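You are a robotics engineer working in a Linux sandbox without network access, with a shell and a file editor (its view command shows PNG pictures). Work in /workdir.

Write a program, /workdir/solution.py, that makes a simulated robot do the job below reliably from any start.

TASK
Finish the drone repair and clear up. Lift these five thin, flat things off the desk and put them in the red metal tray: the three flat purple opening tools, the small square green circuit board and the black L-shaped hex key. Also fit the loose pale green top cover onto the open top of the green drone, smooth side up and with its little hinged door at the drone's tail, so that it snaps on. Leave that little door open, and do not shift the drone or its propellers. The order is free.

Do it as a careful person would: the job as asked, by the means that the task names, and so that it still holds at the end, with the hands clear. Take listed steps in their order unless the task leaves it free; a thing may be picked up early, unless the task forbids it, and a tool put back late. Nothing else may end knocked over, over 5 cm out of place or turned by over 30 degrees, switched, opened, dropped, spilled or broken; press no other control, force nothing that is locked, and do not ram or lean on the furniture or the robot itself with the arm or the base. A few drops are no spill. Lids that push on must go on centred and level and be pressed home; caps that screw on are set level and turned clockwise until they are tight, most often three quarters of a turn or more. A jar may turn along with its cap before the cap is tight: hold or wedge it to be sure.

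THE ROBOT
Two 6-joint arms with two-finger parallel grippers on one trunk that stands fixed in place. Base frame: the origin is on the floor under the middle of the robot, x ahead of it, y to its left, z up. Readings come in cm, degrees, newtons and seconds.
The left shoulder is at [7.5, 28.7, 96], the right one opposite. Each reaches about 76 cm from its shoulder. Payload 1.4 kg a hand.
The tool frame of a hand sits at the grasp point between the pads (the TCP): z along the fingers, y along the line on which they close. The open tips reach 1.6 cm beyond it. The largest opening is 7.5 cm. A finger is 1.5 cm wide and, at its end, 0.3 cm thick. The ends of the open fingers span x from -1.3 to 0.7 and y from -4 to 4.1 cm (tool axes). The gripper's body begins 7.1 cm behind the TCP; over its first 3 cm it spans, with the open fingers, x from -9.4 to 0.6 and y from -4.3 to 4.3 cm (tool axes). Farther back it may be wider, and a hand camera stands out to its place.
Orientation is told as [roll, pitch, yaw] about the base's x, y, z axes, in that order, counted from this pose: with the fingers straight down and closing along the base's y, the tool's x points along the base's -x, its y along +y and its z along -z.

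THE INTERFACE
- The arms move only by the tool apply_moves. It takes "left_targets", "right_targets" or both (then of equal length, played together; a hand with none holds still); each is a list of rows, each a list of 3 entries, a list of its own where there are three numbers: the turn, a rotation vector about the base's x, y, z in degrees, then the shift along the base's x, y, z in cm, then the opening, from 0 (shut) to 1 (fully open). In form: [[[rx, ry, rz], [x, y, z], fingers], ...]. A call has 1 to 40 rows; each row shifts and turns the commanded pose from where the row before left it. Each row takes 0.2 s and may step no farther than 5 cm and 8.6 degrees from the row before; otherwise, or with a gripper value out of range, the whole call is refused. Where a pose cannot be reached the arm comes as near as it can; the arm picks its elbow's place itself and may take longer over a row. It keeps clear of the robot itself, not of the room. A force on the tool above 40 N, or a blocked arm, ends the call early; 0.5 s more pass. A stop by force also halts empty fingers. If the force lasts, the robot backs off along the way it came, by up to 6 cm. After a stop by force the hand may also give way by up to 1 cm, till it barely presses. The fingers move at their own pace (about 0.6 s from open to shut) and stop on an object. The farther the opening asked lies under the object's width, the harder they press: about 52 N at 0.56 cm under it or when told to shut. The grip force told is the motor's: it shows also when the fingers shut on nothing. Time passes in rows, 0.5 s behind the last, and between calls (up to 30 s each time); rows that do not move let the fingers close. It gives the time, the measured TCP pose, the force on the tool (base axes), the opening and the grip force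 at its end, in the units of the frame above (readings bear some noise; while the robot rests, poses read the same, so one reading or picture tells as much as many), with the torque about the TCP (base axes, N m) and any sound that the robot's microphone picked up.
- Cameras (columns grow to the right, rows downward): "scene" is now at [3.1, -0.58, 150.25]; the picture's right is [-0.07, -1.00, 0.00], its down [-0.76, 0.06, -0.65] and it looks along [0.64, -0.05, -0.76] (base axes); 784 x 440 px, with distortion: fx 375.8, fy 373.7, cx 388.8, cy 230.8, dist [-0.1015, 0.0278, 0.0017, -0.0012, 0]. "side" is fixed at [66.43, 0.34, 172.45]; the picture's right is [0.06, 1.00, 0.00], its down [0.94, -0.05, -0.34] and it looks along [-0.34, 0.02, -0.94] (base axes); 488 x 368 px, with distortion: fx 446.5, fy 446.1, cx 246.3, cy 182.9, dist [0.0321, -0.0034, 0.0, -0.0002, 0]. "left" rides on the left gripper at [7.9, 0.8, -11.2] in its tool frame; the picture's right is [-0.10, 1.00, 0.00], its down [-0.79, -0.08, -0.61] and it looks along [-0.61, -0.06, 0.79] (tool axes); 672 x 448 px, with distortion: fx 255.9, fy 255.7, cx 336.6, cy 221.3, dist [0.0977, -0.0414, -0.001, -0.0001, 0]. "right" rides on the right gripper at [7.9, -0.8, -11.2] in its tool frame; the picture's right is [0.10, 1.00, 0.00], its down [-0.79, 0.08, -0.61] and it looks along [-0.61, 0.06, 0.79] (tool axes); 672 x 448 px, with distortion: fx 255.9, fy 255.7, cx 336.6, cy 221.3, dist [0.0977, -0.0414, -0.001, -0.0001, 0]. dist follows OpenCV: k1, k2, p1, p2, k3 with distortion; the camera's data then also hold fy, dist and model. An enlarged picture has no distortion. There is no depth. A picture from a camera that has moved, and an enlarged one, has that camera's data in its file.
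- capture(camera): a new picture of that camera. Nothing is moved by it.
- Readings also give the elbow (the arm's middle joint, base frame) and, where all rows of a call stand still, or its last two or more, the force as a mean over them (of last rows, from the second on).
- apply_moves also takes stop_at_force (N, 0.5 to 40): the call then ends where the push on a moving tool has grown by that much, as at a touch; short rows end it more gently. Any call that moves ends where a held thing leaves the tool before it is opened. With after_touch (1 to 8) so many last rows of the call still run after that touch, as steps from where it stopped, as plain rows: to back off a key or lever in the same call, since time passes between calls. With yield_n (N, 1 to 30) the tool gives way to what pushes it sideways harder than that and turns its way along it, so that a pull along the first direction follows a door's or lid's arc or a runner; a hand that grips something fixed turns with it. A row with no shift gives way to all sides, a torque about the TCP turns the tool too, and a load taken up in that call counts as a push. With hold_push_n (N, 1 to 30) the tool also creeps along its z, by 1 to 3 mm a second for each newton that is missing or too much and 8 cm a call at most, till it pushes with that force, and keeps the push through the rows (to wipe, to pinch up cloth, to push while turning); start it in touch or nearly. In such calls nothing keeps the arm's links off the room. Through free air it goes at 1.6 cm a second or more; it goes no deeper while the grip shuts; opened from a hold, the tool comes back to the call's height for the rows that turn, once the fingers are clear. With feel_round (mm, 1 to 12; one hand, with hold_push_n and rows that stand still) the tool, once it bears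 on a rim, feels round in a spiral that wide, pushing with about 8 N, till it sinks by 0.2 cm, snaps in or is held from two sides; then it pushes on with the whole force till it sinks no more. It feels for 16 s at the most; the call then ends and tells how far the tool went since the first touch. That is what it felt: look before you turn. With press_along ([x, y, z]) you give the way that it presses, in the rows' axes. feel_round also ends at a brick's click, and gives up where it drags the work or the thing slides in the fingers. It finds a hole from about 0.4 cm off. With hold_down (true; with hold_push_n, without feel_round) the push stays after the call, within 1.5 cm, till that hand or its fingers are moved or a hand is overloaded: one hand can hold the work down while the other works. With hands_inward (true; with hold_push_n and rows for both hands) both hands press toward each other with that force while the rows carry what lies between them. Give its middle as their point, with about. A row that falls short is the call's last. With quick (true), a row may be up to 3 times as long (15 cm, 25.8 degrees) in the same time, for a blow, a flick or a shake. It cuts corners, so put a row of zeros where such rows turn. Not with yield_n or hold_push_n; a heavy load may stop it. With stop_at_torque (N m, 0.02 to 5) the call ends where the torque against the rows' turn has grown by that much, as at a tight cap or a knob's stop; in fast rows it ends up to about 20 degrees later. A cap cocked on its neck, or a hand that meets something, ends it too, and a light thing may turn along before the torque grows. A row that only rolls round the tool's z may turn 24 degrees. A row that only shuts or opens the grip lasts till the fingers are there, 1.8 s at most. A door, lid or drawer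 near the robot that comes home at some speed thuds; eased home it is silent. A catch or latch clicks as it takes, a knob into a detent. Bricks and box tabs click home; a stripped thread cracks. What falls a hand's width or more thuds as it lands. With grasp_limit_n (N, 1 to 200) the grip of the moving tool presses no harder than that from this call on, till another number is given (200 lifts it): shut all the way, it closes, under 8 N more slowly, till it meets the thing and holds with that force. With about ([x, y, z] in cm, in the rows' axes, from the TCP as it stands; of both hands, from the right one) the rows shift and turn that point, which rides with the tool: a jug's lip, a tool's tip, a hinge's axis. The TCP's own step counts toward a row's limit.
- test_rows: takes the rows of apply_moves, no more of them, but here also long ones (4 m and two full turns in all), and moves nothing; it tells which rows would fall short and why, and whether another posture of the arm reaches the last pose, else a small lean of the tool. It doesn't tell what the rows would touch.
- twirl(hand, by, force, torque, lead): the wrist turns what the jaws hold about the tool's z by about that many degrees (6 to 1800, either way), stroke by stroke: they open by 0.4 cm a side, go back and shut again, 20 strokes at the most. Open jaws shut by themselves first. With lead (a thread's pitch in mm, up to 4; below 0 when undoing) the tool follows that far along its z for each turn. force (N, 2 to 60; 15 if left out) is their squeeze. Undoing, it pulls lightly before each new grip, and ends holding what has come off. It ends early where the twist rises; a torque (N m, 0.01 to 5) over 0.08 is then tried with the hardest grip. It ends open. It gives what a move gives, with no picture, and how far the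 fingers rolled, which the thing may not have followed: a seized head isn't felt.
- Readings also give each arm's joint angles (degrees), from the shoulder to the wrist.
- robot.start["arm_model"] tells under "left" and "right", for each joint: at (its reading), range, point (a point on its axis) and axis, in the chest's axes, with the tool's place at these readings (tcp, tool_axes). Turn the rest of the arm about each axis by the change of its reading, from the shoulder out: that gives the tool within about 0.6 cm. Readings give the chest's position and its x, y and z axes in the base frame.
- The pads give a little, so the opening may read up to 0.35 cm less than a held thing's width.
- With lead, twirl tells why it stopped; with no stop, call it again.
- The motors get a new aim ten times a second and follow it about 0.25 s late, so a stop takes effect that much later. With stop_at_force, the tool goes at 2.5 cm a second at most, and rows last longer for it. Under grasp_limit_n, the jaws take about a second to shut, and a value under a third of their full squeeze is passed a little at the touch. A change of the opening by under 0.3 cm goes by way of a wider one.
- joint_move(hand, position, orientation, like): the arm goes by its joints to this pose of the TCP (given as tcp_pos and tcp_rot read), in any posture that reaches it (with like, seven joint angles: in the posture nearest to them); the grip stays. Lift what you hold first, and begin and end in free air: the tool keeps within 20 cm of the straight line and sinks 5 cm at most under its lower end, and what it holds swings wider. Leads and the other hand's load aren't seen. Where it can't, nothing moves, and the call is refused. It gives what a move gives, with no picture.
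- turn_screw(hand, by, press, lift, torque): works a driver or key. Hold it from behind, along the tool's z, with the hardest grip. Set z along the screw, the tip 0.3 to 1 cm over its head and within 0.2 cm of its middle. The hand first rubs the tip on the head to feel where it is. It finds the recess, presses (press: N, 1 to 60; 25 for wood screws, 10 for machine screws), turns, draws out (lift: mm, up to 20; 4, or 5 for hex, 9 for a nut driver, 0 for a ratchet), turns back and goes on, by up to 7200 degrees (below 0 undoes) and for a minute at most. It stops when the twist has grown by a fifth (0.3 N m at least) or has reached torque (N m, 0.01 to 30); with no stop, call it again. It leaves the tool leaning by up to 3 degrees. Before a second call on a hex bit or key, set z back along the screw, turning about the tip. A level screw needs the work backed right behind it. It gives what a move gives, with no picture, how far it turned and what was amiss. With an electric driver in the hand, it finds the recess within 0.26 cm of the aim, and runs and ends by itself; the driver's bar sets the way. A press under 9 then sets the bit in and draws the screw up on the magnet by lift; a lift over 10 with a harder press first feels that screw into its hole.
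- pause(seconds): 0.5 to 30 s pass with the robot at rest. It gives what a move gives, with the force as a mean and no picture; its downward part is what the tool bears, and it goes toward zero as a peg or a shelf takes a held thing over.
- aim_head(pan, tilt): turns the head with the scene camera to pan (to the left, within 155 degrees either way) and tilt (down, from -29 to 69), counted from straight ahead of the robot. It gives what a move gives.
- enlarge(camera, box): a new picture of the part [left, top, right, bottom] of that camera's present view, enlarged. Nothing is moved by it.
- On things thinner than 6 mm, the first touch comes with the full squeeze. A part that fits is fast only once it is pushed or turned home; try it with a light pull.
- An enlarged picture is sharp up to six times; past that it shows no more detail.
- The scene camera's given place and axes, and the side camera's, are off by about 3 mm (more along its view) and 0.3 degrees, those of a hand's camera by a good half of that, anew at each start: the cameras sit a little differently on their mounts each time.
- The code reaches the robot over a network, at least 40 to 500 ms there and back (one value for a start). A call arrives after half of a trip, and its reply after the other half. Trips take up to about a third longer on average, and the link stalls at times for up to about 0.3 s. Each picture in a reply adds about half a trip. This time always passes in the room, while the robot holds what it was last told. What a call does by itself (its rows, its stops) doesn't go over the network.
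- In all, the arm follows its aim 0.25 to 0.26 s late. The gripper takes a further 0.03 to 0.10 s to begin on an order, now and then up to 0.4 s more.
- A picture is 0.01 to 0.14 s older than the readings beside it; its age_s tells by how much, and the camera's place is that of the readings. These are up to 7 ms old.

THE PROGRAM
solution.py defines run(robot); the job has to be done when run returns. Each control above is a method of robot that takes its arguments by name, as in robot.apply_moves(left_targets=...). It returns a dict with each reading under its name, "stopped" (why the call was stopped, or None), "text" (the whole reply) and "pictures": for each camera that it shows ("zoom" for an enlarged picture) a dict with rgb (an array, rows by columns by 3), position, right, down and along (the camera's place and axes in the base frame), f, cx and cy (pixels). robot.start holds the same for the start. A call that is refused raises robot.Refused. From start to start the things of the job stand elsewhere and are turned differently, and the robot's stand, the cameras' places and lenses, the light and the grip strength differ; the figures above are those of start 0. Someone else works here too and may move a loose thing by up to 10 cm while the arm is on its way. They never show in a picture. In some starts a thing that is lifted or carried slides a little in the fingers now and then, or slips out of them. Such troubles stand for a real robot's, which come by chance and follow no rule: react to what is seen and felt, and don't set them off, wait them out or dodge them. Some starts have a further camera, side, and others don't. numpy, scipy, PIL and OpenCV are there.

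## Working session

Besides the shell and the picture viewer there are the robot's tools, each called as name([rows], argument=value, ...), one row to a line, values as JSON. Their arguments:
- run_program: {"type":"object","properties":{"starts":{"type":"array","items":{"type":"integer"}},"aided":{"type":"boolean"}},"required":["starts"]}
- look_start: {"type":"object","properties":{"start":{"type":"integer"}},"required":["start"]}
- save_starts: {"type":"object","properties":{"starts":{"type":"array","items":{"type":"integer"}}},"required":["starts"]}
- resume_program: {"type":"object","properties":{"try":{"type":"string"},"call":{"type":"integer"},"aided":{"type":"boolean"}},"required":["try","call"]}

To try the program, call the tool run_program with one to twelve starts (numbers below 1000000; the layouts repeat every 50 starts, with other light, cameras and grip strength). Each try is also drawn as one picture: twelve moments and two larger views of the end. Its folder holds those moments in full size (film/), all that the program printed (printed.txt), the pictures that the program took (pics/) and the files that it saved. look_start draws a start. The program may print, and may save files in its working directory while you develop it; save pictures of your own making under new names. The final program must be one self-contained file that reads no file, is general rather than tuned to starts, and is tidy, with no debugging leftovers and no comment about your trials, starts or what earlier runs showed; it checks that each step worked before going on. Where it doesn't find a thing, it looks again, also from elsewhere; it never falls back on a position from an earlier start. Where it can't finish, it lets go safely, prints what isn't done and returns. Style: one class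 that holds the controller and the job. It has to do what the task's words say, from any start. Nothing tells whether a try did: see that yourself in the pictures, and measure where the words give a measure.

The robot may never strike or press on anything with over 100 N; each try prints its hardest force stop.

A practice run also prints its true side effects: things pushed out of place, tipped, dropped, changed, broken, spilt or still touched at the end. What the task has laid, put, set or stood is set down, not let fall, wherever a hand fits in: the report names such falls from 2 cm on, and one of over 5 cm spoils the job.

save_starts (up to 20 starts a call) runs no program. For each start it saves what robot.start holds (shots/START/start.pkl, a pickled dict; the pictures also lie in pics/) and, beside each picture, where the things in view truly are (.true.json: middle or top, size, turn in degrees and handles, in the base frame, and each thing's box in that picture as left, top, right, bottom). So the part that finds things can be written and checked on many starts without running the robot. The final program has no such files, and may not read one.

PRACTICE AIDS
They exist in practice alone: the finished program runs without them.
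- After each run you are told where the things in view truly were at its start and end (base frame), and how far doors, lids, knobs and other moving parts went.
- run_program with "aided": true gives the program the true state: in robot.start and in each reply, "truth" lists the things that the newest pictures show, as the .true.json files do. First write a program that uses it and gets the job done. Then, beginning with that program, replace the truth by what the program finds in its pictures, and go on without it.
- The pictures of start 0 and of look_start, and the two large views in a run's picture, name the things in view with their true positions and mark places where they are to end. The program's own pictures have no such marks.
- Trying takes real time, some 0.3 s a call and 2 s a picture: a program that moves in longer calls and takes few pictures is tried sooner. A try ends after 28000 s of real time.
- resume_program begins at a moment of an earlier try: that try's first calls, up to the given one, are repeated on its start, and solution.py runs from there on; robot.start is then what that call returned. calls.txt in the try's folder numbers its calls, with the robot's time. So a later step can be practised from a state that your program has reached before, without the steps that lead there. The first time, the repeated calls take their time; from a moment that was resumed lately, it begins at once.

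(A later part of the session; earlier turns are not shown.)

run_program(starts=[104,108,126,79,80,81,83,84])

```text
start 104: the program ran to its end; ended at 492 s after 276 calls; force stops 0; side effects: none; picture: runs/049_start104/film.png
truly, at the start (base frame, cm): hex key middle [41.4, -18.3, 75.2], turned -85.0 degrees; red battery tray top [53.0, -2.5, 75.2], turned -175.0 degrees; wide opening wedge middle [52.4, -17.3, 75.2], turned 93.0 degrees; pry tool middle [60.2, -15.3, 75.2], turned -173.0 degrees; steel case opener middle [57.1, -25.3, 75.2], turned 167.0 degrees; spare motor board middle [62.2, -26.8, 75.1], turned -162.0 degrees; camera drone middle [46.5, 14.0, 77.0], turned -82.0 degrees; rear right motor middle [39.8, 3.8, 77.4], turned to 0.0 degrees (shut 0.0, open 360.0); rear right second propeller blade middle [40.1, 0.4, 78.0], turned to -0.0 degrees (shut 0.0, open 360.0); rear right first propeller blade middle [42.4, 4.1, 78.0], turned to 0.0 degrees (shut 0.0, open 360.0); chipped propeller blade middle [35.7, 18.7, 78.1], turned to -0.0 degrees (shut 0.0, open 360.0); rear right drone arm middle [40.7, 6.0, 76.5], turned to 0.0 degrees (shut 0.0, open 100.0); rear left first propeller blade middle [37.7, 19.2, 78.0], turned to 0.0 degrees (shut 0.0, open 360.0); rear left motor middle [36.5, 21.6, 77.4], turned to 0.0 degrees (shut 0.0, open 360.0); rear left drone arm middle [38.0, 19.9, 76.5], turned to 0.0 degrees (shut 0.0, open 100.0); front right motor middle [52.2, 6.2, 79.5], turned to 0.0 degrees (shut 0.0, open 360.0)
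truly, at the end (base frame, cm): hex key middle [49.9, -2.7, 75.4], turned 90.0 degrees; red battery tray top [53.0, -2.5, 75.2], turned -175.0 degrees; wide opening wedge middle [53.8, -5.3, 75.7], turned 117.0 degrees; pry tool middle [51.4, -3.9, 76.4], turned -5.0 degrees; steel case opener middle [53.1, -2.7, 75.7], turned 98.0 degrees; spare motor board middle [54.1, -3.9, 76.0], turned -133.0 degrees; camera drone middle [46.4, 14.0, 77.0], turned -82.0 degrees; rear left motor middle [36.3, 21.5, 77.4], turned to 0.1 degrees (shut 0.0, open 360.0); chipped propeller blade middle [35.6, 18.6, 78.1], turned to 0.0 degrees (shut 0.0, open 360.0); rear left first propeller blade middle [37.6, 19.1, 78.0], turned to 0.2 degrees (shut 0.0, open 360.0); rear left drone arm middle [37.9, 19.8, 76.5], turned to 0.0 degrees (shut 0.0, open 100.0); screw of the front left first propeller blade middle [49.2, 24.1, 80.1], turned -86.0 degrees; front left motor middle [49.1, 23.6, 79.5], turned to 0.0 degrees (shut 0.0, open 360.0); screw of the front left second propeller blade middle [49.6, 23.1, 80.3], turned -86.0 degrees; front left first propeller blade middle [48.1, 21.6, 80.0], turned to 0.2 degrees (shut 0.0, open 360.0); front left second propeller blade middle [48.1, 20.6, 80.2], turned to 0.2 degrees (shut 0.0, open 360.0)
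truly, parts that move: rear right motor turns from 0 (shut) to 360 (open) degrees: 0 at the start, 0 to 0 on the way, 0 at the end; rear right second propeller blade turns from 0 (shut) to 360 (open) degrees: -0 at the start, -0 to -0 on the way, -0 at the end; rear right first propeller blade turns from 0 (shut) to 360 (open) degrees: 0 at the start, 0 to 0 on the way, 0 at the end; chipped propeller blade turns from 0 (shut) to 360 (open) degrees: -0 at the start, -0 to -0 on the way, 0 at the end; rear right drone arm turns from 0 (shut) to 100 (open) degrees: 0 at the start, 0 to 0 on the way, 0 at the end; rear left first propeller blade turns from 0 (shut) to 360 (open) degrees: 0 at the start, 0 to 0.2 on the way, 0.2 at the end; rear left motor turns from 0 (shut) to 360 (open) degrees: 0 at the start, 0 to 0.1 on the way, 0.1 at the end; rear left drone arm turns from 0 (shut) to 100 (open) degrees: 0 at the start, 0 to 0 on the way, 0 at the end
Done: the five things are in the tray and the cover is on the drone.
snapped True t 490.6 cpu 148

start 108: the program ran to its end; ended at 435 s after 218 calls; force stops 0; side effects: none; picture: runs/049_start108/film.png
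truly, at the start (base frame, cm): hex key middle [38.6, -29.5, 75.2], turned -158.0 degrees; red battery tray top [49.1, -8.5, 75.2], turned -95.0 degrees; wide opening wedge middle [54.5, -24.1, 75.2], turned 155.0 degrees; pry tool middle [39.9, -9.2, 75.2], turned -2.0 degrees; steel case opener middle [43.8, -36.1, 75.2], turned 61.0 degrees; spare motor board middle [43.1, -44.9, 75.1], turned 11.0 degrees; camera drone middle [44.7, 9.9, 77.0], turned 162.0 degrees; front right second propeller blade middle [32.0, 8.5, 80.1], turned to -0.0 degrees (shut 0.0, open 360.0); front right first propeller blade middle [35.0, 5.6, 80.1], turned to -0.0 degrees (shut 0.0, open 360.0); front right motor middle [35.2, 8.1, 79.5], turned to 0.0 degrees (shut 0.0, open 360.0); front right drone arm middle [36.6, 8.2, 78.1], turned to 0.0 degrees (shut 0.0, open 100.0); rear right first propeller blade middle [37.5, 17.9, 78.0], turned to 0.0 degrees (shut 0.0, open 360.0); drone camera middle [43.2, 3.6, 77.1], turned to 0.0 degrees (shut 0.0, open -85.0); rear right second propeller blade middle [35.2, 21.6, 78.0], turned to -0.0 degrees (shut 0.0, open 360.0); rear right motor middle [38.4, 20.4, 77.4], turned to 0.0 degrees (shut 0.0, open 360.0); rear right drone arm middle [40.0, 18.6, 76.5], turned to 0.0 degrees (shut 0.0, open 100.0)
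truly, at the end (base frame, cm): hex key middle [49.6, -6.7, 75.4], turned -45.0 degrees; red battery tray top [49.1, -8.5, 75.2], turned -95.0 degrees; wide opening wedge middle [48.8, -8.7, 75.8], turned 106.0 degrees; pry tool middle [49.3, -11.2, 75.7], turned -75.0 degrees; steel case opener middle [50.3, -10.0, 76.1], turned 98.0 degrees; spare motor board middle [45.4, -9.4, 75.7], turned 2.0 degrees; camera drone middle [44.7, 9.7, 77.0], turned 162.0 degrees; rear right second propeller blade middle [35.2, 21.4, 78.0], turned to -0.1 degrees (shut 0.0, open 360.0); rear right first propeller blade middle [37.4, 17.7, 78.0], turned to -0.0 degrees (shut 0.0, open 360.0); rear right drone arm middle [40.0, 18.4, 76.5], turned to 0.0 degrees (shut 0.0, open 100.0)
truly, parts that move: front right second propeller blade turns from 0 (shut) to 360 (open) degrees: -0 at the start, -0 to -0 on the way, -0 at the end; front right first propeller blade turns from 0 (shut) to 360 (open) degrees: -0 at the start, -0 to -0 on the way, -0 at the end; front right motor turns from 0 (shut) to 360 (open) degrees: 0 at the start, 0 to 0 on the way, 0 at the end; front right drone arm turns from 0 (shut) to 100 (open) degrees: 0 at the start, 0 to 1 on the way, 0 at the end; rear right first propeller blade turns from 0 (shut) to 360 (open) degrees: 0 at the start, 0 to 0 on the way, -0 at the end; drone camera turns from 0 (shut) to -85 (open) degrees: 0 at the start, 0 to 0 on the way, 0 at the end; rear right second propeller blade turns from 0 (shut) to 360 (open) degrees: -0 at the start, -0.1 to -0 on the way, -0.1 at the end; rear right motor turns from 0 (shut) to 360 (open) degrees: 0 at the start, 0 to 0 on the way, -0 at the end
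Done: the five things are in the tray and the cover is on the drone.
snapped True t 430.5 cpu 122

start 126: the program ran to its end; ended at 570 s after 386 calls; force stops 0; side effects: none; picture: runs/049_start126/film.png
truly, at the start (base frame, cm): hex key middle [42.7, -11.8, 75.2], turned 161.0 degrees; red battery tray top [46.5, 2.2, 75.2], turned 90.0 degrees; wide opening wedge middle [59.2, -11.8, 75.2], turned -179.0 degrees; pry tool middle [46.3, -22.0, 75.2], turned -154.0 degrees; steel case opener middle [52.7, -26.6, 75.2], turned 81.0 degrees; spare motor board middle [54.2, -18.1, 75.1], turned 72.0 degrees; camera drone middle [46.9, 15.8, 77.1], turned -106.0 degrees; rear right second propeller blade middle [35.5, 6.0, 78.2], turned to -0.2 degrees (shut 0.0, open 360.0); rear right motor middle [36.6, 9.1, 77.5], turned to 0.5 degrees (shut 0.0, open 360.0); rear right first propeller blade middle [39.2, 8.6, 78.1], turned to 4.3 degrees (shut 0.0, open 360.0); rear right drone arm middle [38.3, 10.8, 76.6], turned to 0.0 degrees (shut 0.0, open 100.0); chipped propeller blade middle [38.9, 24.4, 78.0], turned to -0.0 degrees (shut 0.0, open 360.0); rear left first propeller blade middle [40.9, 24.1, 77.9], turned to 0.2 degrees (shut 0.0, open 360.0); front right second propeller blade middle [48.7, 3.3, 80.3], turned to -0.3 degrees (shut 0.0, open 360.0); front right motor middle [49.0, 6.4, 79.7], turned to 0.1 degrees (shut 0.0, open 360.0); front right drone arm middle [48.8, 7.8, 78.3], turned to 0.0 degrees (shut 0.0, open 100.0)
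truly, at the end (base frame, cm): hex key middle [42.7, -11.8, 75.2], turned 161.0 degrees; red battery tray top [46.5, 2.2, 75.2], turned 90.0 degrees; wide opening wedge middle [59.2, -11.8, 75.2], turned -179.0 degrees; pry tool middle [46.3, -22.0, 75.2], turned -154.0 degrees; steel case opener middle [52.7, -26.6, 75.2], turned 81.0 degrees; spare motor board middle [54.2, -18.1, 75.1], turned 72.0 degrees; camera drone middle [46.9, 15.8, 77.1], turned -106.0 degrees; battery door middle [47.1, 42.3, 76.5], turned to 0.0 degrees (shut 75.0, open 0.0); chipped propeller blade middle [38.9, 24.4, 78.0], turned to -0.0 degrees (shut 0.0, open 360.0); rear left motor middle [40.7, 26.8, 77.3], turned to 0.1 degrees (shut 0.0, open 360.0); rear left first propeller blade middle [40.9, 24.1, 77.9], turned to 0.2 degrees (shut 0.0, open 360.0); drone top cover middle [47.4, 35.4, 75.6], turned 180.0 degrees; rear left drone arm middle [41.5, 24.6, 76.5], turned to 0.1 degrees (shut 0.0, open 100.0); front left first propeller blade middle [51.5, 22.1, 80.0], turned to 0.1 degrees (shut 0.0, open 360.0); front left second propeller blade middle [51.1, 21.2, 80.2], turned to 0.2 degrees (shut 0.0, open 360.0); screw of the front left first propeller blade middle [53.5, 23.9, 80.1], turned -109.0 degrees
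truly, parts that move: rear right second propeller blade turns from 0 (shut) to 360 (open) degrees: -0.2 at the start, -0.2 to -0.2 on the way, -0.2 at the end; rear right motor turns from 0 (shut) to 360 (open) degrees: 0.5 at the start, 0.5 to 0.5 on the way, 0.5 at the end; rear right first propeller blade turns from 0 (shut) to 360 (open) degrees: 4.3 at the start, 4.3 to 4.3 on the way, 4.3 at the end; rear right drone arm turns from 0 (shut) to 100 (open) degrees: 0 at the start, 0 to 0 on the way, 0 at the end; chipped propeller blade turns from 0 (shut) to 360 (open) degrees: -0 at the start, -0 to -0 on the way, -0 at the end; rear left first propeller blade turns from 0 (shut) to 360 (open) degrees: 0.2 at the start, 0.2 to 0.2 on the way, 0.2 at the end; front right second propeller blade turns from 0 (shut) to 360 (open) degrees: -0.3 at the start, -0.3 to -0.3 on the way, -0.3 at the end; front right motor turns from 0 (shut) to 360 (open) degrees: 0.1 at the start, 0.1 to 0.1 on the way, 0.1 at the end
Setback: the right camera does not recognise the desk
Setback: the right camera does not recognise the desk
Setback: the right camera does not recognise the desk
Setback: the right camera does not recognise the desk
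Setback: the right camera does not recognise the desk
Setback: the right camera does not recognise the desk
Setback: the right camera does not recognise the desk
Setback: the right camera does not recognise the desk
Setback: the right camera does not recognise the desk
Setback: the right camera does not recognise the desk
Setback: the right camera does not recognise the desk
Setback: the right camera does not recognise the desk
Setback: the right camera does not recognise the desk
Setback: the right camera does not recognise the desk
Setback: the right camera does not recognise the desk
Setback: the right camera does not recognise the desk
Setback: the right camera does not recognise the desk
Setback: the right camera does not recognise the desk
Setback: the right camera does not recognise the desk
Setback: the right camera does not recognise the desk
Setback: the right camera does not recognise the desk
Setback: the right camera does not recognise the desk
Setback: the right camera does not recognise the desk
Setback: the right camera does not recognise the desk
Not done: the hex key is not in the tray.
Not done: the wedge is not in the tray.
Not done: the pry tool is not in the tray.
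Not done: the case opener is not in the tray.
Not done: the board is not in the tray.
Not done: the cover is not on the drone.
snapped False t 569.7 cpu 189

start 79: the program ran to its end; ended at 532 s after 289 calls; force stops 0; side effects: none; picture: runs/049_start79/film.png
truly, at the start (base frame, cm): hex key middle [37.6, -30.3, 75.2], turned 118.0 degrees; red battery tray top [51.1, -3.8, 75.2], turned 137.0 degrees; wide opening wedge middle [39.9, -18.9, 75.2], turned 92.0 degrees; pry tool middle [55.0, -23.0, 75.2], turned 111.0 degrees; steel case opener middle [50.6, -31.3, 75.2], turned -157.0 degrees; spare motor board middle [56.8, -35.2, 75.1], turned -100.0 degrees; camera drone middle [49.2, 12.2, 77.0], turned -90.0 degrees; rear right second propeller blade middle [41.0, -0.4, 78.0], turned to -0.0 degrees (shut 0.0, open 360.0); rear right motor middle [41.2, 2.9, 77.4], turned to 0.0 degrees (shut 0.0, open 360.0); rear right first propeller blade middle [43.9, 2.8, 78.0], turned to 0.0 degrees (shut 0.0, open 360.0); rear right drone arm middle [42.4, 5.0, 76.5], turned to 0.0 degrees (shut 0.0, open 100.0); chipped propeller blade middle [39.2, 18.2, 78.1], turned to -0.0 degrees (shut 0.0, open 360.0); rear left first propeller blade middle [41.1, 18.4, 78.0], turned to 0.0 degrees (shut 0.0, open 360.0); rear left motor middle [40.3, 21.0, 77.4], turned to 0.0 degrees (shut 0.0, open 360.0); rear left drone arm middle [41.6, 19.1, 76.5], turned to 0.0 degrees (shut 0.0, open 100.0); front right motor middle [53.9, 3.7, 79.5], turned to 0.0 degrees (shut 0.0, open 360.0)
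truly, at the end (base frame, cm): hex key middle [51.4, -4.2, 75.4], turned -120.0 degrees; red battery tray top [51.1, -3.8, 75.2], turned 137.0 degrees; wide opening wedge middle [49.1, -6.8, 75.8], turned 64.0 degrees; pry tool middle [46.8, -2.1, 75.4], turned -37.0 degrees; steel case opener middle [50.1, -4.2, 75.8], turned 48.0 degrees; spare motor board middle [51.5, -3.5, 76.1], turned -53.0 degrees; camera drone middle [49.1, 12.2, 77.0], turned -90.0 degrees; chipped propeller blade middle [39.1, 18.2, 78.1], turned to 0.5 degrees (shut 0.0, open 360.0); rear left first propeller blade middle [41.1, 18.5, 78.0], turned to 0.5 degrees (shut 0.0, open 360.0); rear left drone arm middle [41.6, 19.1, 76.5], turned to 0.0 degrees (shut 0.0, open 100.0)
truly, parts that move: rear right second propeller blade turns from 0 (shut) to 360 (open) degrees: -0 at the start, -0 to 0.5 on the way, 0.5 at the end; rear right motor turns from 0 (shut) to 360 (open) degrees: 0 at the start, -0.1 to 0 on the way, -0.1 at the end; rear right first propeller blade turns from 0 (shut) to 360 (open) degrees: 0 at the start, -0.1 to 0 on the way, -0.1 at the end; rear right drone arm turns from 0 (shut) to 100 (open) degrees: 0 at the start, 0 to 0 on the way, 0 at the end; chipped propeller blade turns from 0 (shut) to 360 (open) degrees: -0 at the start, -0 to 0.5 on the way, 0.5 at the end; rear left first propeller blade turns from 0 (shut) to 360 (open) degrees: 0 at the start, 0 to 0.5 on the way, 0.5 at the end; rear left motor turns from 0 (shut) to 360 (open) degrees: 0 at the start, 0 to 0.2 on the way, 0.2 at the end; rear left drone arm turns from 0 (shut) to 100 (open) degrees: 0 at the start, 0 to 0 on the way, 0 at the end
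Setback: the right arm stopped in row 1 (right hand): the held thing left the tool; the commanded pose is now the measured one
Done: the five things are in the tray and the cover is on the drone.
snapped True t 532.4 cpu 171

start 80: the program ran to its end; ended at 403 s after 248 calls; force stops 0; side effects: none; picture: runs/049_start80/film.png
truly, at the start (base frame, cm): hex key middle [41.2, -18.3, 75.2], turned -90.0 degrees; red battery tray top [54.1, 3.0, 75.2], turned -66.0 degrees; wide opening wedge middle [53.0, -5.8, 75.2], turned 90.0 degrees; pry tool middle [56.0, -23.3, 75.2], turned 50.0 degrees; steel case opener middle [53.3, -12.9, 75.2], turned -73.0 degrees; spare motor board middle [42.8, -28.6, 75.1], turned 16.0 degrees; camera drone middle [48.9, 19.0, 77.0], turned -115.0 degrees; rear right second propeller blade middle [36.2, 10.9, 78.0], turned to -0.0 degrees (shut 0.0, open 360.0); rear right motor middle [37.7, 13.8, 77.4], turned to 0.0 degrees (shut 0.0, open 360.0); rear right first propeller blade middle [40.2, 12.7, 78.0], turned to 0.0 degrees (shut 0.0, open 360.0); rear right drone arm middle [39.7, 15.3, 76.5], turned to 0.0 degrees (shut 0.0, open 100.0); front right second propeller blade middle [48.9, 6.2, 80.1], turned to -0.0 degrees (shut 0.0, open 360.0); front right motor middle [49.6, 9.3, 79.5], turned to 0.0 degrees (shut 0.0, open 360.0); front right drone arm middle [49.6, 10.8, 78.1], turned to 0.0 degrees (shut 0.0, open 100.0); front right first propeller blade middle [52.1, 8.8, 80.1], turned to -0.0 degrees (shut 0.0, open 360.0); chipped propeller blade middle [42.2, 28.6, 78.1], turned to -0.0 degrees (shut 0.0, open 360.0)
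truly, at the end (base frame, cm): hex key middle [54.7, 3.1, 75.4], turned -124.0 degrees; red battery tray top [54.1, 3.0, 75.2], turned -66.0 degrees; wide opening wedge middle [55.2, 2.2, 75.6], turned 118.0 degrees; pry tool middle [53.5, 2.8, 75.8], turned 112.0 degrees; steel case opener middle [53.9, 0.2, 75.8], turned -74.0 degrees; spare motor board middle [56.3, 3.5, 75.9], turned 111.0 degrees; camera drone middle [48.9, 19.0, 77.0], turned -114.0 degrees; chipped propeller blade middle [42.2, 28.6, 78.1], turned to 0.0 degrees (shut 0.0, open 360.0); screw of the chipped propeller blade middle [44.1, 30.4, 78.2], turned -118.0 degrees; rear left motor middle [44.4, 30.7, 77.4], turned to 0.0 degrees (shut 0.0, open 360.0); screw of the rear left first propeller blade middle [45.1, 30.7, 78.1], turned -118.0 degrees; rear left first propeller blade middle [44.1, 28.0, 78.0], turned to 0.0 degrees (shut 0.0, open 360.0); rear left drone arm middle [44.8, 28.4, 76.5], turned to 0.0 degrees (shut 0.0, open 100.0); battery door middle [43.3, 21.6, 79.5], turned to 0.1 degrees (shut 75.0, open 0.0); screw of the rear right first propeller blade middle [37.7, 14.0, 78.1], turned -118.0 degrees; rear right motor middle [37.7, 13.8, 77.4], turned to 0.0 degrees (shut 0.0, open 360.0)
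truly, parts that move: rear right second propeller blade turns from 0 (shut) to 360 (open) degrees: -0 at the start, -0 to -0 on the way, -0 at the end; rear right motor turns from 0 (shut) to 360 (open) degrees: 0 at the start, 0 to 0 on the way, 0 at the end; rear right first propeller blade turns from 0 (shut) to 360 (open) degrees: 0 at the start, 0 to 0 on the way, 0 at the end; rear right drone arm turns from 0 (shut) to 100 (open) degrees: 0 at the start, 0 to 0 on the way, 0 at the end; front right second propeller blade turns from 0 (shut) to 360 (open) degrees: -0 at the start, -0 to -0 on the way, -0 at the end; front right motor turns from 0 (shut) to 360 (open) degrees: 0 at the start, 0 to 0 on the way, 0 at the end; front right drone arm turns from 0 (shut) to 100 (open) degrees: 0 at the start, 0 to 0.3 on the way, 0.2 at the end; front right first propeller blade turns from 0 (shut) to 360 (open) degrees: -0 at the start, -0 to -0 on the way, -0 at the end
Done: the five things are in the tray and the cover is on the drone.
snapped True t 402.1 cpu 125

start 81: the program ran to its end; ended at 438 s after 240 calls; force stops 0; side effects: none; picture: runs/049_start81/film.png
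truly, at the start (base frame, cm): hex key middle [34.0, -13.0, 75.2], turned 90.0 degrees; red battery tray top [46.6, 5.5, 75.2], turned -141.0 degrees; wide opening wedge middle [52.7, -12.5, 75.2], turned -14.0 degrees; pry tool middle [39.7, -14.3, 75.2], turned -161.0 degrees; steel case opener middle [46.5, -23.0, 75.2], turned 94.0 degrees; spare motor board middle [38.5, -23.9, 75.1], turned -23.0 degrees; camera drone middle [44.2, 22.2, 77.0], turned -90.0 degrees; rear right second propeller blade middle [36.0, 9.6, 78.0], turned to -0.0 degrees (shut 0.0, open 360.0); rear right motor middle [36.2, 12.9, 77.4], turned to 0.0 degrees (shut 0.0, open 360.0); rear right first propeller blade middle [38.9, 12.8, 78.0], turned to 0.0 degrees (shut 0.0, open 360.0); rear right drone arm middle [37.4, 15.0, 76.5], turned to 0.0 degrees (shut 0.0, open 100.0); chipped propeller blade middle [34.2, 28.2, 78.1], turned to -0.0 degrees (shut 0.0, open 360.0); rear left first propeller blade middle [36.1, 28.4, 78.0], turned to 0.0 degrees (shut 0.0, open 360.0); front right motor middle [48.9, 13.7, 79.5], turned to 0.0 degrees (shut 0.0, open 360.0); front right second propeller blade middle [49.5, 10.6, 80.1], turned to -0.0 degrees (shut 0.0, open 360.0); front right drone arm middle [48.3, 15.0, 78.1], turned to 0.0 degrees (shut 0.0, open 100.0)
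truly, at the end (base frame, cm): hex key middle [44.2, 4.3, 75.4], turned 91.0 degrees; red battery tray top [46.6, 5.5, 75.2], turned -141.0 degrees; wide opening wedge middle [47.4, 6.8, 75.4], turned 22.0 degrees; pry tool middle [44.2, 5.9, 75.6], turned -179.0 degrees; steel case opener middle [48.8, 3.1, 75.6], turned 122.0 degrees; spare motor board middle [45.3, 6.2, 76.0], turned -61.0 degrees; camera drone middle [44.2, 22.2, 77.0], turned -90.0 degrees; chipped propeller blade middle [34.2, 28.3, 78.1], turned to 0.0 degrees (shut 0.0, open 360.0); rear left first propeller blade middle [36.2, 28.5, 78.0], turned to 0.0 degrees (shut 0.0, open 360.0); rear left drone arm middle [36.6, 29.2, 76.5], turned to 0.0 degrees (shut 0.0, open 100.0); battery door middle [38.0, 22.3, 79.5], turned to 0.1 degrees (shut 75.0, open 0.0); screw of the front left first propeller blade middle [48.4, 31.8, 80.1], turned -94.0 degrees; front left first propeller blade middle [47.0, 29.5, 80.0], turned to 0.0 degrees (shut 0.0, open 360.0); front left second propeller blade middle [46.9, 28.5, 80.2], turned to 0.0 degrees (shut 0.0, open 360.0); front left motor middle [48.2, 31.3, 79.5], turned to 0.0 degrees (shut 0.0, open 360.0); screw of the front left second propeller blade middle [48.6, 30.8, 80.3], turned -94.0 degrees
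truly, parts that move: rear right second propeller blade turns from 0 (shut) to 360 (open) degrees: -0 at the start, -0 to -0 on the way, -0 at the end; rear right motor turns from 0 (shut) to 360 (open) degrees: 0 at the start, 0 to 0 on the way, 0 at the end; rear right first propeller blade turns from 0 (shut) to 360 (open) degrees: 0 at the start, 0 to 0 on the way, 0 at the end; rear right drone arm turns from 0 (shut) to 100 (open) degrees: 0 at the start, 0 to 0 on the way, 0 at the end; chipped propeller blade turns from 0 (shut) to 360 (open) degrees: -0 at the start, -0 to -0 on the way, 0 at the end; rear left first propeller blade turns from 0 (shut) to 360 (open) degrees: 0 at the start, 0 to 0 on the way, 0 at the end; front right motor turns from 0 (shut) to 360 (open) degrees: 0 at the start, 0 to 0 on the way, 0 at the end; front right second propeller blade turns from 0 (shut) to 360 (open) degrees: -0 at the start, -0 to -0 on the way, -0 at the end
Setback: the right arm stopped in row 4 (right hand): the held thing left the tool; the commanded pose is now the measured one
Done: the five things are in the tray and the cover is on the drone.
snapped True t 436.8 cpu 160

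start 83: the program ran to its end; ended at 458 s after 233 calls; force stops 0; side effects: none; picture: runs/049_start83/film.png
truly, at the start (base frame, cm): hex key middle [41.5, -25.6, 75.2], turned 62.0 degrees; red battery tray top [49.2, -5.7, 75.2], turned -173.0 degrees; wide opening wedge middle [46.0, -15.5, 75.2], turned 87.0 degrees; pry tool middle [50.7, -21.1, 75.2], turned 56.0 degrees; steel case opener middle [53.2, -28.9, 75.2], turned 125.0 degrees; spare motor board middle [39.9, -37.0, 75.1], turned -131.0 degrees; camera drone middle [46.4, 10.1, 77.0], turned 166.0 degrees; front right second propeller blade middle [33.8, 7.8, 80.1], turned to -0.0 degrees (shut 0.0, open 360.0); front right first propeller blade middle [37.0, 5.1, 80.1], turned to -0.0 degrees (shut 0.0, open 360.0); front right motor middle [37.0, 7.7, 79.5], turned to 0.0 degrees (shut 0.0, open 360.0); front right drone arm middle [38.4, 7.9, 78.1], turned to 0.0 degrees (shut 0.0, open 100.0); drone camera middle [45.3, 3.7, 77.1], turned to 0.0 degrees (shut 0.0, open -85.0); rear right first propeller blade middle [38.6, 17.6, 78.0], turned to 0.0 degrees (shut 0.0, open 360.0); rear right second propeller blade middle [36.2, 21.1, 78.0], turned to -0.0 degrees (shut 0.0, open 360.0); rear right motor middle [39.4, 20.2, 77.4], turned to 0.0 degrees (shut 0.0, open 360.0); rear right drone arm middle [41.1, 18.5, 76.5], turned to 0.0 degrees (shut 0.0, open 100.0)
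truly, at the end (base frame, cm): hex key middle [50.6, -5.9, 75.4], turned -83.0 degrees; red battery tray top [49.2, -5.7, 75.2], turned -173.0 degrees; wide opening wedge middle [47.5, -6.6, 75.4], turned -172.0 degrees; pry tool middle [51.2, -5.0, 75.4], turned 167.0 degrees; steel case opener middle [49.7, -8.3, 75.9], turned 92.0 degrees; spare motor board middle [48.8, -4.2, 75.8], turned -173.0 degrees; camera drone middle [46.3, 10.1, 77.0], turned 166.0 degrees; rear right second propeller blade middle [36.1, 21.1, 78.0], turned to -0.1 degrees (shut 0.0, open 360.0); rear right first propeller blade middle [38.6, 17.5, 78.0], turned to 0.8 degrees (shut 0.0, open 360.0); rear right drone arm middle [41.0, 18.5, 76.5], turned to 0.0 degrees (shut 0.0, open 100.0)
truly, parts that move: front right second propeller blade turns from 0 (shut) to 360 (open) degrees: -0 at the start, -0 to -0 on the way, -0 at the end; front right first propeller blade turns from 0 (shut) to 360 (open) degrees: -0 at the start, -0 to -0 on the way, -0 at the end; front right motor turns from 0 (shut) to 360 (open) degrees: 0 at the start, 0 to 0 on the way, 0 at the end; front right drone arm turns from 0 (shut) to 100 (open) degrees: 0 at the start, 0 to 0.7 on the way, 0 at the end; drone camera turns from 0 (shut) to -85 (open) degrees: 0 at the start, 0 to 0 on the way, 0 at the end; rear right first propeller blade turns from 0 (shut) to 360 (open) degrees: 0 at the start, 0 to 0.8 on the way, 0.8 at the end; rear right second propeller blade turns from 0 (shut) to 360 (open) degrees: -0 at the start, -0.1 to -0 on the way, -0.1 at the end; rear right motor turns from 0 (shut) to 360 (open) degrees: 0 at the start, 0 to 0 on the way, -0 at the end
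Done: the five things are in the tray and the cover is on the drone.
snapped True t 457.8 cpu 128

start 84: the program ran to its end; ended at 547 s after 326 calls; force stops 0; side effects: none; picture: runs/049_start84/film.png
truly, at the start (base frame, cm): hex key middle [38.3, -8.5, 75.2], turned -140.0 degrees; red battery tray top [48.6, 4.0, 75.2], turned -93.0 degrees; wide opening wedge middle [51.4, -7.4, 75.2], turned -82.0 degrees; pry tool middle [53.5, -15.3, 75.2], turned 108.0 degrees; steel case opener middle [47.9, -22.1, 75.2], turned 72.0 degrees; spare motor board middle [38.4, -34.4, 75.1], turned 91.0 degrees; camera drone middle [37.2, 25.3, 77.0], turned 177.0 degrees; front right first propeller blade middle [29.0, 18.6, 80.1], turned to 0.1 degrees (shut 0.0, open 360.0); front right second propeller blade middle [25.4, 20.6, 80.1], turned to -0.2 degrees (shut 0.0, open 360.0); front right motor middle [28.5, 21.1, 79.5], turned to 0.0 degrees (shut 0.0, open 360.0); front right drone arm middle [29.9, 21.6, 78.1], turned to 0.0 degrees (shut 0.0, open 100.0); drone camera middle [37.5, 18.8, 77.1], turned to 0.0 degrees (shut 0.0, open -85.0); front left second propeller blade middle [43.4, 22.3, 80.3], turned to -0.2 degrees (shut 0.0, open 360.0); front left first propeller blade middle [44.4, 22.2, 80.0], turned to -0.1 degrees (shut 0.0, open 360.0); front left motor middle [46.1, 20.8, 79.6], turned to 0.0 degrees (shut 0.0, open 360.0); front left drone arm middle [44.8, 21.4, 78.2], turned to 0.0 degrees (shut 0.0, open 100.0)
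truly, at the end (base frame, cm): hex key middle [47.9, 4.2, 75.4], turned -147.0 degrees; red battery tray top [48.6, 4.0, 75.2], turned -93.0 degrees; wide opening wedge middle [48.8, 3.9, 75.4], turned -76.0 degrees; pry tool middle [49.8, 1.6, 75.4], turned 99.0 degrees; steel case opener middle [47.7, 6.2, 75.8], turned 101.0 degrees; spare motor board middle [48.4, 3.2, 76.0], turned 164.0 degrees; camera drone middle [37.3, 25.4, 77.0], turned 177.0 degrees; rear right second propeller blade middle [25.2, 34.3, 78.0], turned to -0.0 degrees (shut 0.0, open 360.0); rear right first propeller blade middle [28.3, 31.2, 78.0], turned to 0.1 degrees (shut 0.0, open 360.0); rear right drone arm middle [30.5, 32.6, 76.5], turned to 0.0 degrees (shut 0.0, open 100.0); battery door middle [37.7, 31.6, 79.5], turned to 0.1 degrees (shut 75.0, open 0.0); front right second propeller blade middle [25.4, 20.8, 80.1], turned to -0.2 degrees (shut 0.0, open 360.0); screw of the front right first propeller blade middle [28.8, 21.2, 80.2], turned 173.0 degrees; screw of the front right second propeller blade middle [28.0, 20.6, 80.2], turned 173.0 degrees; front right motor middle [28.5, 21.2, 79.5], turned to -0.0 degrees (shut 0.0, open 360.0); drone power button middle [35.0, 26.9, 76.7], slid to -0.0 (shut 0.0, open 0.1)
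truly, parts that move: front right first propeller blade turns from 0 (shut) to 360 (open) degrees: 0.1 at the start, 0.1 to 0.1 on the way, 0.1 at the end; front right second propeller blade turns from 0 (shut) to 360 (open) degrees: -0.2 at the start, -0.2 to -0.2 on the way, -0.2 at the end; front right motor turns from 0 (shut) to 360 (open) degrees: 0 at the start, 0 to 0 on the way, -0 at the end; front right drone arm turns from 0 (shut) to 100 (open) degrees: 0 at the start, 0 to 0 on the way, 0 at the end; drone camera turns from 0 (shut) to -85 (open) degrees: 0 at the start, 0 to 0 on the way, 0 at the end; front left second propeller blade turns from 0 (shut) to 360 (open) degrees: -0.2 at the start, -0.5 to -0.2 on the way, -0.4 at the end; front left first propeller blade turns from 0 (shut) to 360 (open) degrees: -0.1 at the start, -0.3 to -0.1 on the way, -0.2 at the end; front left motor turns from 0 (shut) to 360 (open) degrees: 0 at the start, 0 to 0 on the way, 0 at the end
Setback: the right arm stopped in row 7 (right hand): the held thing left the tool; the commanded pose is now the measured one
Setback: the right arm stopped in row 6 (right hand): the held thing left the tool; the commanded pose is now the measured one
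Done: the five things are in the tray and the cover is on the drone.
snapped True t 546.5 cpu 181
```

```bash
cd /workdir; ls runs/049_start126/pics | head -30; head -c 1500 runs/049_start126/log.txt; cat src/b_cam.py
```

```text
000_left.json
000_left.png
000_right.json
000_right.png
000_scene.json
000_scene.png
000_side.json
000_side.png
005_scene.json
005_scene.png
006_zoom.json
006_zoom.png
007_zoom.json
007_zoom.png
008_zoom.json
008_zoom.png
009_zoom.json
009_zoom.png
010_zoom.json
010_zoom.png
011_zoom.json
011_zoom.png
012_zoom.json
012_zoom.png
013_zoom.json
013_zoom.png
016_right.json
016_right.png
018_right.json
018_right.png
  22 L01 UNLOCATED 32
  24 L01 UNLOCATED 20
  28 L01 SETBACK the right camera does not recognise the desk
  47 L02 UNLOCATED 32
  49 L02 UNLOCATED 20
  52 L02 SETBACK the right camera does not recognise the desk
  70 L03 UNLOCATED 32
  72 L03 UNLOCATED 20
  75 L03 SETBACK the right camera does not recognise the desk
  94 L04 UNLOCATED 32
  96 L04 UNLOCATED 20
  99 L04 SETBACK the right camera does not recognise the desk
 117 L05 UNLOCATED 32
 119 L05 UNLOCATED 20
 122 L05 SETBACK the right camera does not recognise the desk
 141 L06 UNLOCATED 32
 143 L06 UNLOCATED 20
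 146 L06 SETBACK the right camera does not recognise the desk
 164 L07 UNLOCATED 32
 166 L07 UNLOCATED 20
 168 L07 SETBACK the right camera does not recognise the desk
 187 L08 UNLOCATED 32
 190 L08 UNLOCATED 20
 192 L08 SETBACK the right camera does not recognise the desk
 211 L09 UNLOCATED 32
 213 L09 UNLOCATED 20
 216 L09 SETBACK the right camera does not recognise the desk
 234 L10 UNLOCATED 32
 237 L10 UNLOCATED 20
 240 L10 SETBACK the right camera does not recognise the desk
 258 L11 UNLOCATED 32
 260 L11 UNLOCATED 20
 263 L11 SETBACK the right camera does not recognise the desk
 281 L12 UNLOCATED 32
 284 L12 UNLOCATED 20
 286 L12 SETBACK the right camera does not recognise the desk
 305 L13 UNLOCATED 32
 307 L13 UNLOCATED 20
 311 L13 SETBACK the right camera does not recognise the desk
 329 L14 UNLOCATED 32
 331 L14 UNLOCATED 20
 334 L14 SETBACK the right camera does not recognise the desk
 353 L15 UNLOCAT
# ---------------------------------------------------------------- cameras

def make_view(picture):
    axes = Rotation.from_matrix(np.array([picture["right"], picture["down"], picture["along"]]).T)
    lens = np.array([[picture["f"], 0, picture["cx"]],
                     [0, picture.get("fy", picture["f"]), picture["cy"]], [0, 0, 1.0]])
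    return SimpleNamespace(rgb=np.asarray(picture["rgb"], np.float32), lens=lens, hidden=None, on_red=False,
                           pose=pose(picture["position"], axes.as_matrix()),
                           dist=np.array(picture.get("dist", np.zeros(5)), float))


def project(view, points):
    local = apply(inverse(view.pose), points)
    depth = np.maximum(local[..., 2], 1e-3)
    x, y = local[..., 0] / depth, local[..., 1] / depth
    k1, k2, p1, p2 = view.dist[:4]
    r2 = np.minimum(x * x + y * y, 2.6)
    radial = 1 + k1 * r2 + k2 * r2 * r2
    x, y = (x * radial + 2 * p1 * x * y + p2 * (r2 + 2 * x * x),
            y * radial + p1 * (r2 + 2 * y * y) + 2 * p2 * x * y)
    return np.stack([view.lens[0, 0] * x + view.lens[0, 2], view.lens[1, 1] * y + view.lens[1, 2]], -1)


def sight_lines(view, pixels):
    flat = cv2.undistortPoints(np.asarray(pixels, float).reshape(-1, 1, 2), view.lens, view.dist)
    return np.c_[flat.reshape(-1, 2), np.ones(len(flat))]


def on_plane(camera, lines, height=DESK):
    rays = lines @ camera[:3, :3].T
    return camera[:3, 3] + rays * ((height - camera[2, 3]) / rays[:, 2])[:, None]


def to_world(view, pixels, height=DESK):
    return on_plane(view.pose, sight_lines(view, pixels), height)


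def top_view(views, corner, shape, cell, height=DESK):
    """Views from one place, redrawn as one that looks straight down; far is up and left is left."""
    eye = views[0].pose[:3, 3]
    focal = (eye[2] - height) / cell
    lens = np.array([[focal, 0, (corner[1] - eye[1]) / cell], [0, focal, (corner[0] - eye[0]) / cell], [0, 0, 1]])
    rows, columns = np.meshgrid(np.arange(1.5, shape[0], 4), np.arange(1.5, shape[1], 4), indexing="ij")
    grid = np.stack([corner[0] - cell * rows, corner[1] - cell * columns, np.full_like(rows, height)], -1)
    total, weights = np.zeros((*shape, 3), np.float32), np.zeros(shape, np.float32)
    for view in views:
        source = cv2.resize(project(view, grid).astype(np.float32), shape[::-1])
        u, v = source[..., 0], source[..., 1]
        high, wide = view.rgb.shape[:2]
        weight = np.clip(np.minimum(np.minimum(u, wide - 2 - u), np.minimum(v, high - 2 - v)) - 1, 0, 40) ** 2
        if view.hidden is not None:
            weight *= cv2.remap(view.hidden, source, None, cv2.INTER_NEAREST) == 0
        total += cv2.remap(view.rgb, source, None, cv2.INTER_CUBIC) * weight[..., None]
        weights += weight
    rgb = np.maximum(total / np.maximum(weights, 1e-6)[..., None], 0)
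    return SimpleNamespace(rgb=rgb, seen=weights > 0, lens=lens, dist=np.zeros(5), cell=cell, hidden=None,
                           on_red=False, pose=pose(eye, [[0, -1, 0], [-1, 0, 0], [0, 0, -1]]))


def patch(views, centre, radius, cell, height=DESK):
    size = 4 * round(radius / cell / 2)
    return top_view(views, np.asarray(centre[:2]) + size * cell / 2, (size, size), cell, height)


def sample(image, pixels):
    pixels = np.asarray(pixels, np.float32)
    values = cv2.remap(image, pixels.reshape(len(pixels), -1, 2), None, cv2.INTER_LINEAR, borderValue=np.nan)
    return values.reshape(pixels.shape[:-1] + image.shape[2:])


def hiding(view, solids):
    """A copy of the view in which convex solids, given by points, are blanked out."""
    hidden = np.zeros(view.rgb.shape[:2], np.uint8) if view.hidden is None else view.hidden.copy()
    for solid in solids:
        pixels = project(view, solid).clip(-9000, 9000).round().astype(np.int32)
        cv2.fillConvexPoly(hidden, cv2.convexHull(pixels), 1)
    return changed(view, hidden=hidden)


def grain(rgb):
    grey = np.log(cv2.cvtColor(rgb, cv2.COLOR_RGB2GRAY) + 8)
    return np.clip(cv2.GaussianBlur(grey, (0, 0), 1.0) - cv2.GaussianBlur(grey, (0, 0), 4), -0.1, 0.1)


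def match_grain(view, chart, search, stride, half=24):
    """Pairs of pixels in the view and places on the desk that show the same grain."""
    ahead = to_world(view, [[view.lens[0, 2], view.lens[1, 2] * 0.7]])[0]
    top = patch([view], ahead, 18, MAP_CELL)
    texture = grain(top.rgb)
    offset = np.round(project(chart, to_world(top, [[0, 0]]))[0]).astype(int)
    here, there = [], []
    for row in range(half + 4, len(texture) - half - 4, stride):
        for column in range(half + 4, len(texture) - half - 4, stride):
            box = np.s_[row - half:row + half, column - half:column + half]
            u, v = offset + (column, row) - half - search
            reach = 2 * (half + search)
            window = chart.grain[max(v, 0):max(v + reach, 0), max(u, 0):max(u + reach, 0)]
            if not top.seen[box].all() or min(window.shape) < 2 * half + 4:
                continue
            score = cv2.matchTemplate(window, texture[box], cv2.TM_CCOEFF_NORMED)
            _, best, _, (i, j) = cv2.minMaxLoc(score)
            if best > 0.3 and 0 < j < score.shape[0] - 1 and 0 < i < score.shape[1] - 1:
                sides = np.array([[score[j, i - 1], score[j - 1, i]], [score[j, i + 1], score[j + 1, i]]])
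                fine = 0.5 * (sides[0] - sides[1]) / (sides.sum(0) - 2 * best - 1e-9)
                u, v = max(u, 0) + i + half, max(v, 0) + j + half
                if chart.bare[v, u]:
                    there.append(fine + (u, v))
                    here.append((column, row))
    if len(here) < 8:
        return np.zeros((0, 2)), np.zeros((0, 3))
    return project(view, to_world(top, here)), to_world(chart, there)


def locate(view, chart, stride, searches=((60, 0.15), (6, 0.05))):
    """The view's true pose and the gain that matches its colours to the map, or None."""
    guess, view = view.pose, changed(view)
    for search, tolerance in searches:
        pixels, places = match_grain(view, chart, search, stride)
        good = np.zeros(0, bool)
        if len(pixels):
            lines = sight_lines(view, pixels)
            good = cv2.findHomography(lines[:, :2], places[:, :2], cv2.RANSAC, tolerance, maxIters=5000)[1].ravel() > 0
        if good.sum() < 14:
            return None
        start = view.pose
        fit = least_squares(lambda step: (on_plane(nudged(start, step), lines[good]) - places[good])[:, :2].ravel(),
                            np.zeros(6), loss="soft_l1", f_scale=0.02)
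        view.pose = nudged(start, fit.x)
    if fit.fun.std() > 0.04 or np.linalg.norm(difference(view.pose, guess)[3:]) > 10:
        return None
    ratio = sample(chart.rgb, project(chart, places[good])) / (sample(view.rgb, pixels[good]) + 1)
    return view.pose, np.nanmedian(ratio, axis=0).astype(np.float32)


def make_chart(views):
    chart = top_view(views, MAP_CORNER, MAP_SHAPE, MAP_CELL)
    chart.rgb *= (WOOD / np.median(chart.rgb[340:660:4, ::4].reshape(-1, 3), axis=0)).astype(np.float32)
    chart.grain = grain(chart.rgb)
    chart.bare = cv2.blur(np.float32(colours(chart.rgb)["wood"]), (48, 48)) > 0.5
    chart.hidden = cv2.dilate(np.uint8(~chart.seen), np.ones((5, 5)))
    return chart
```

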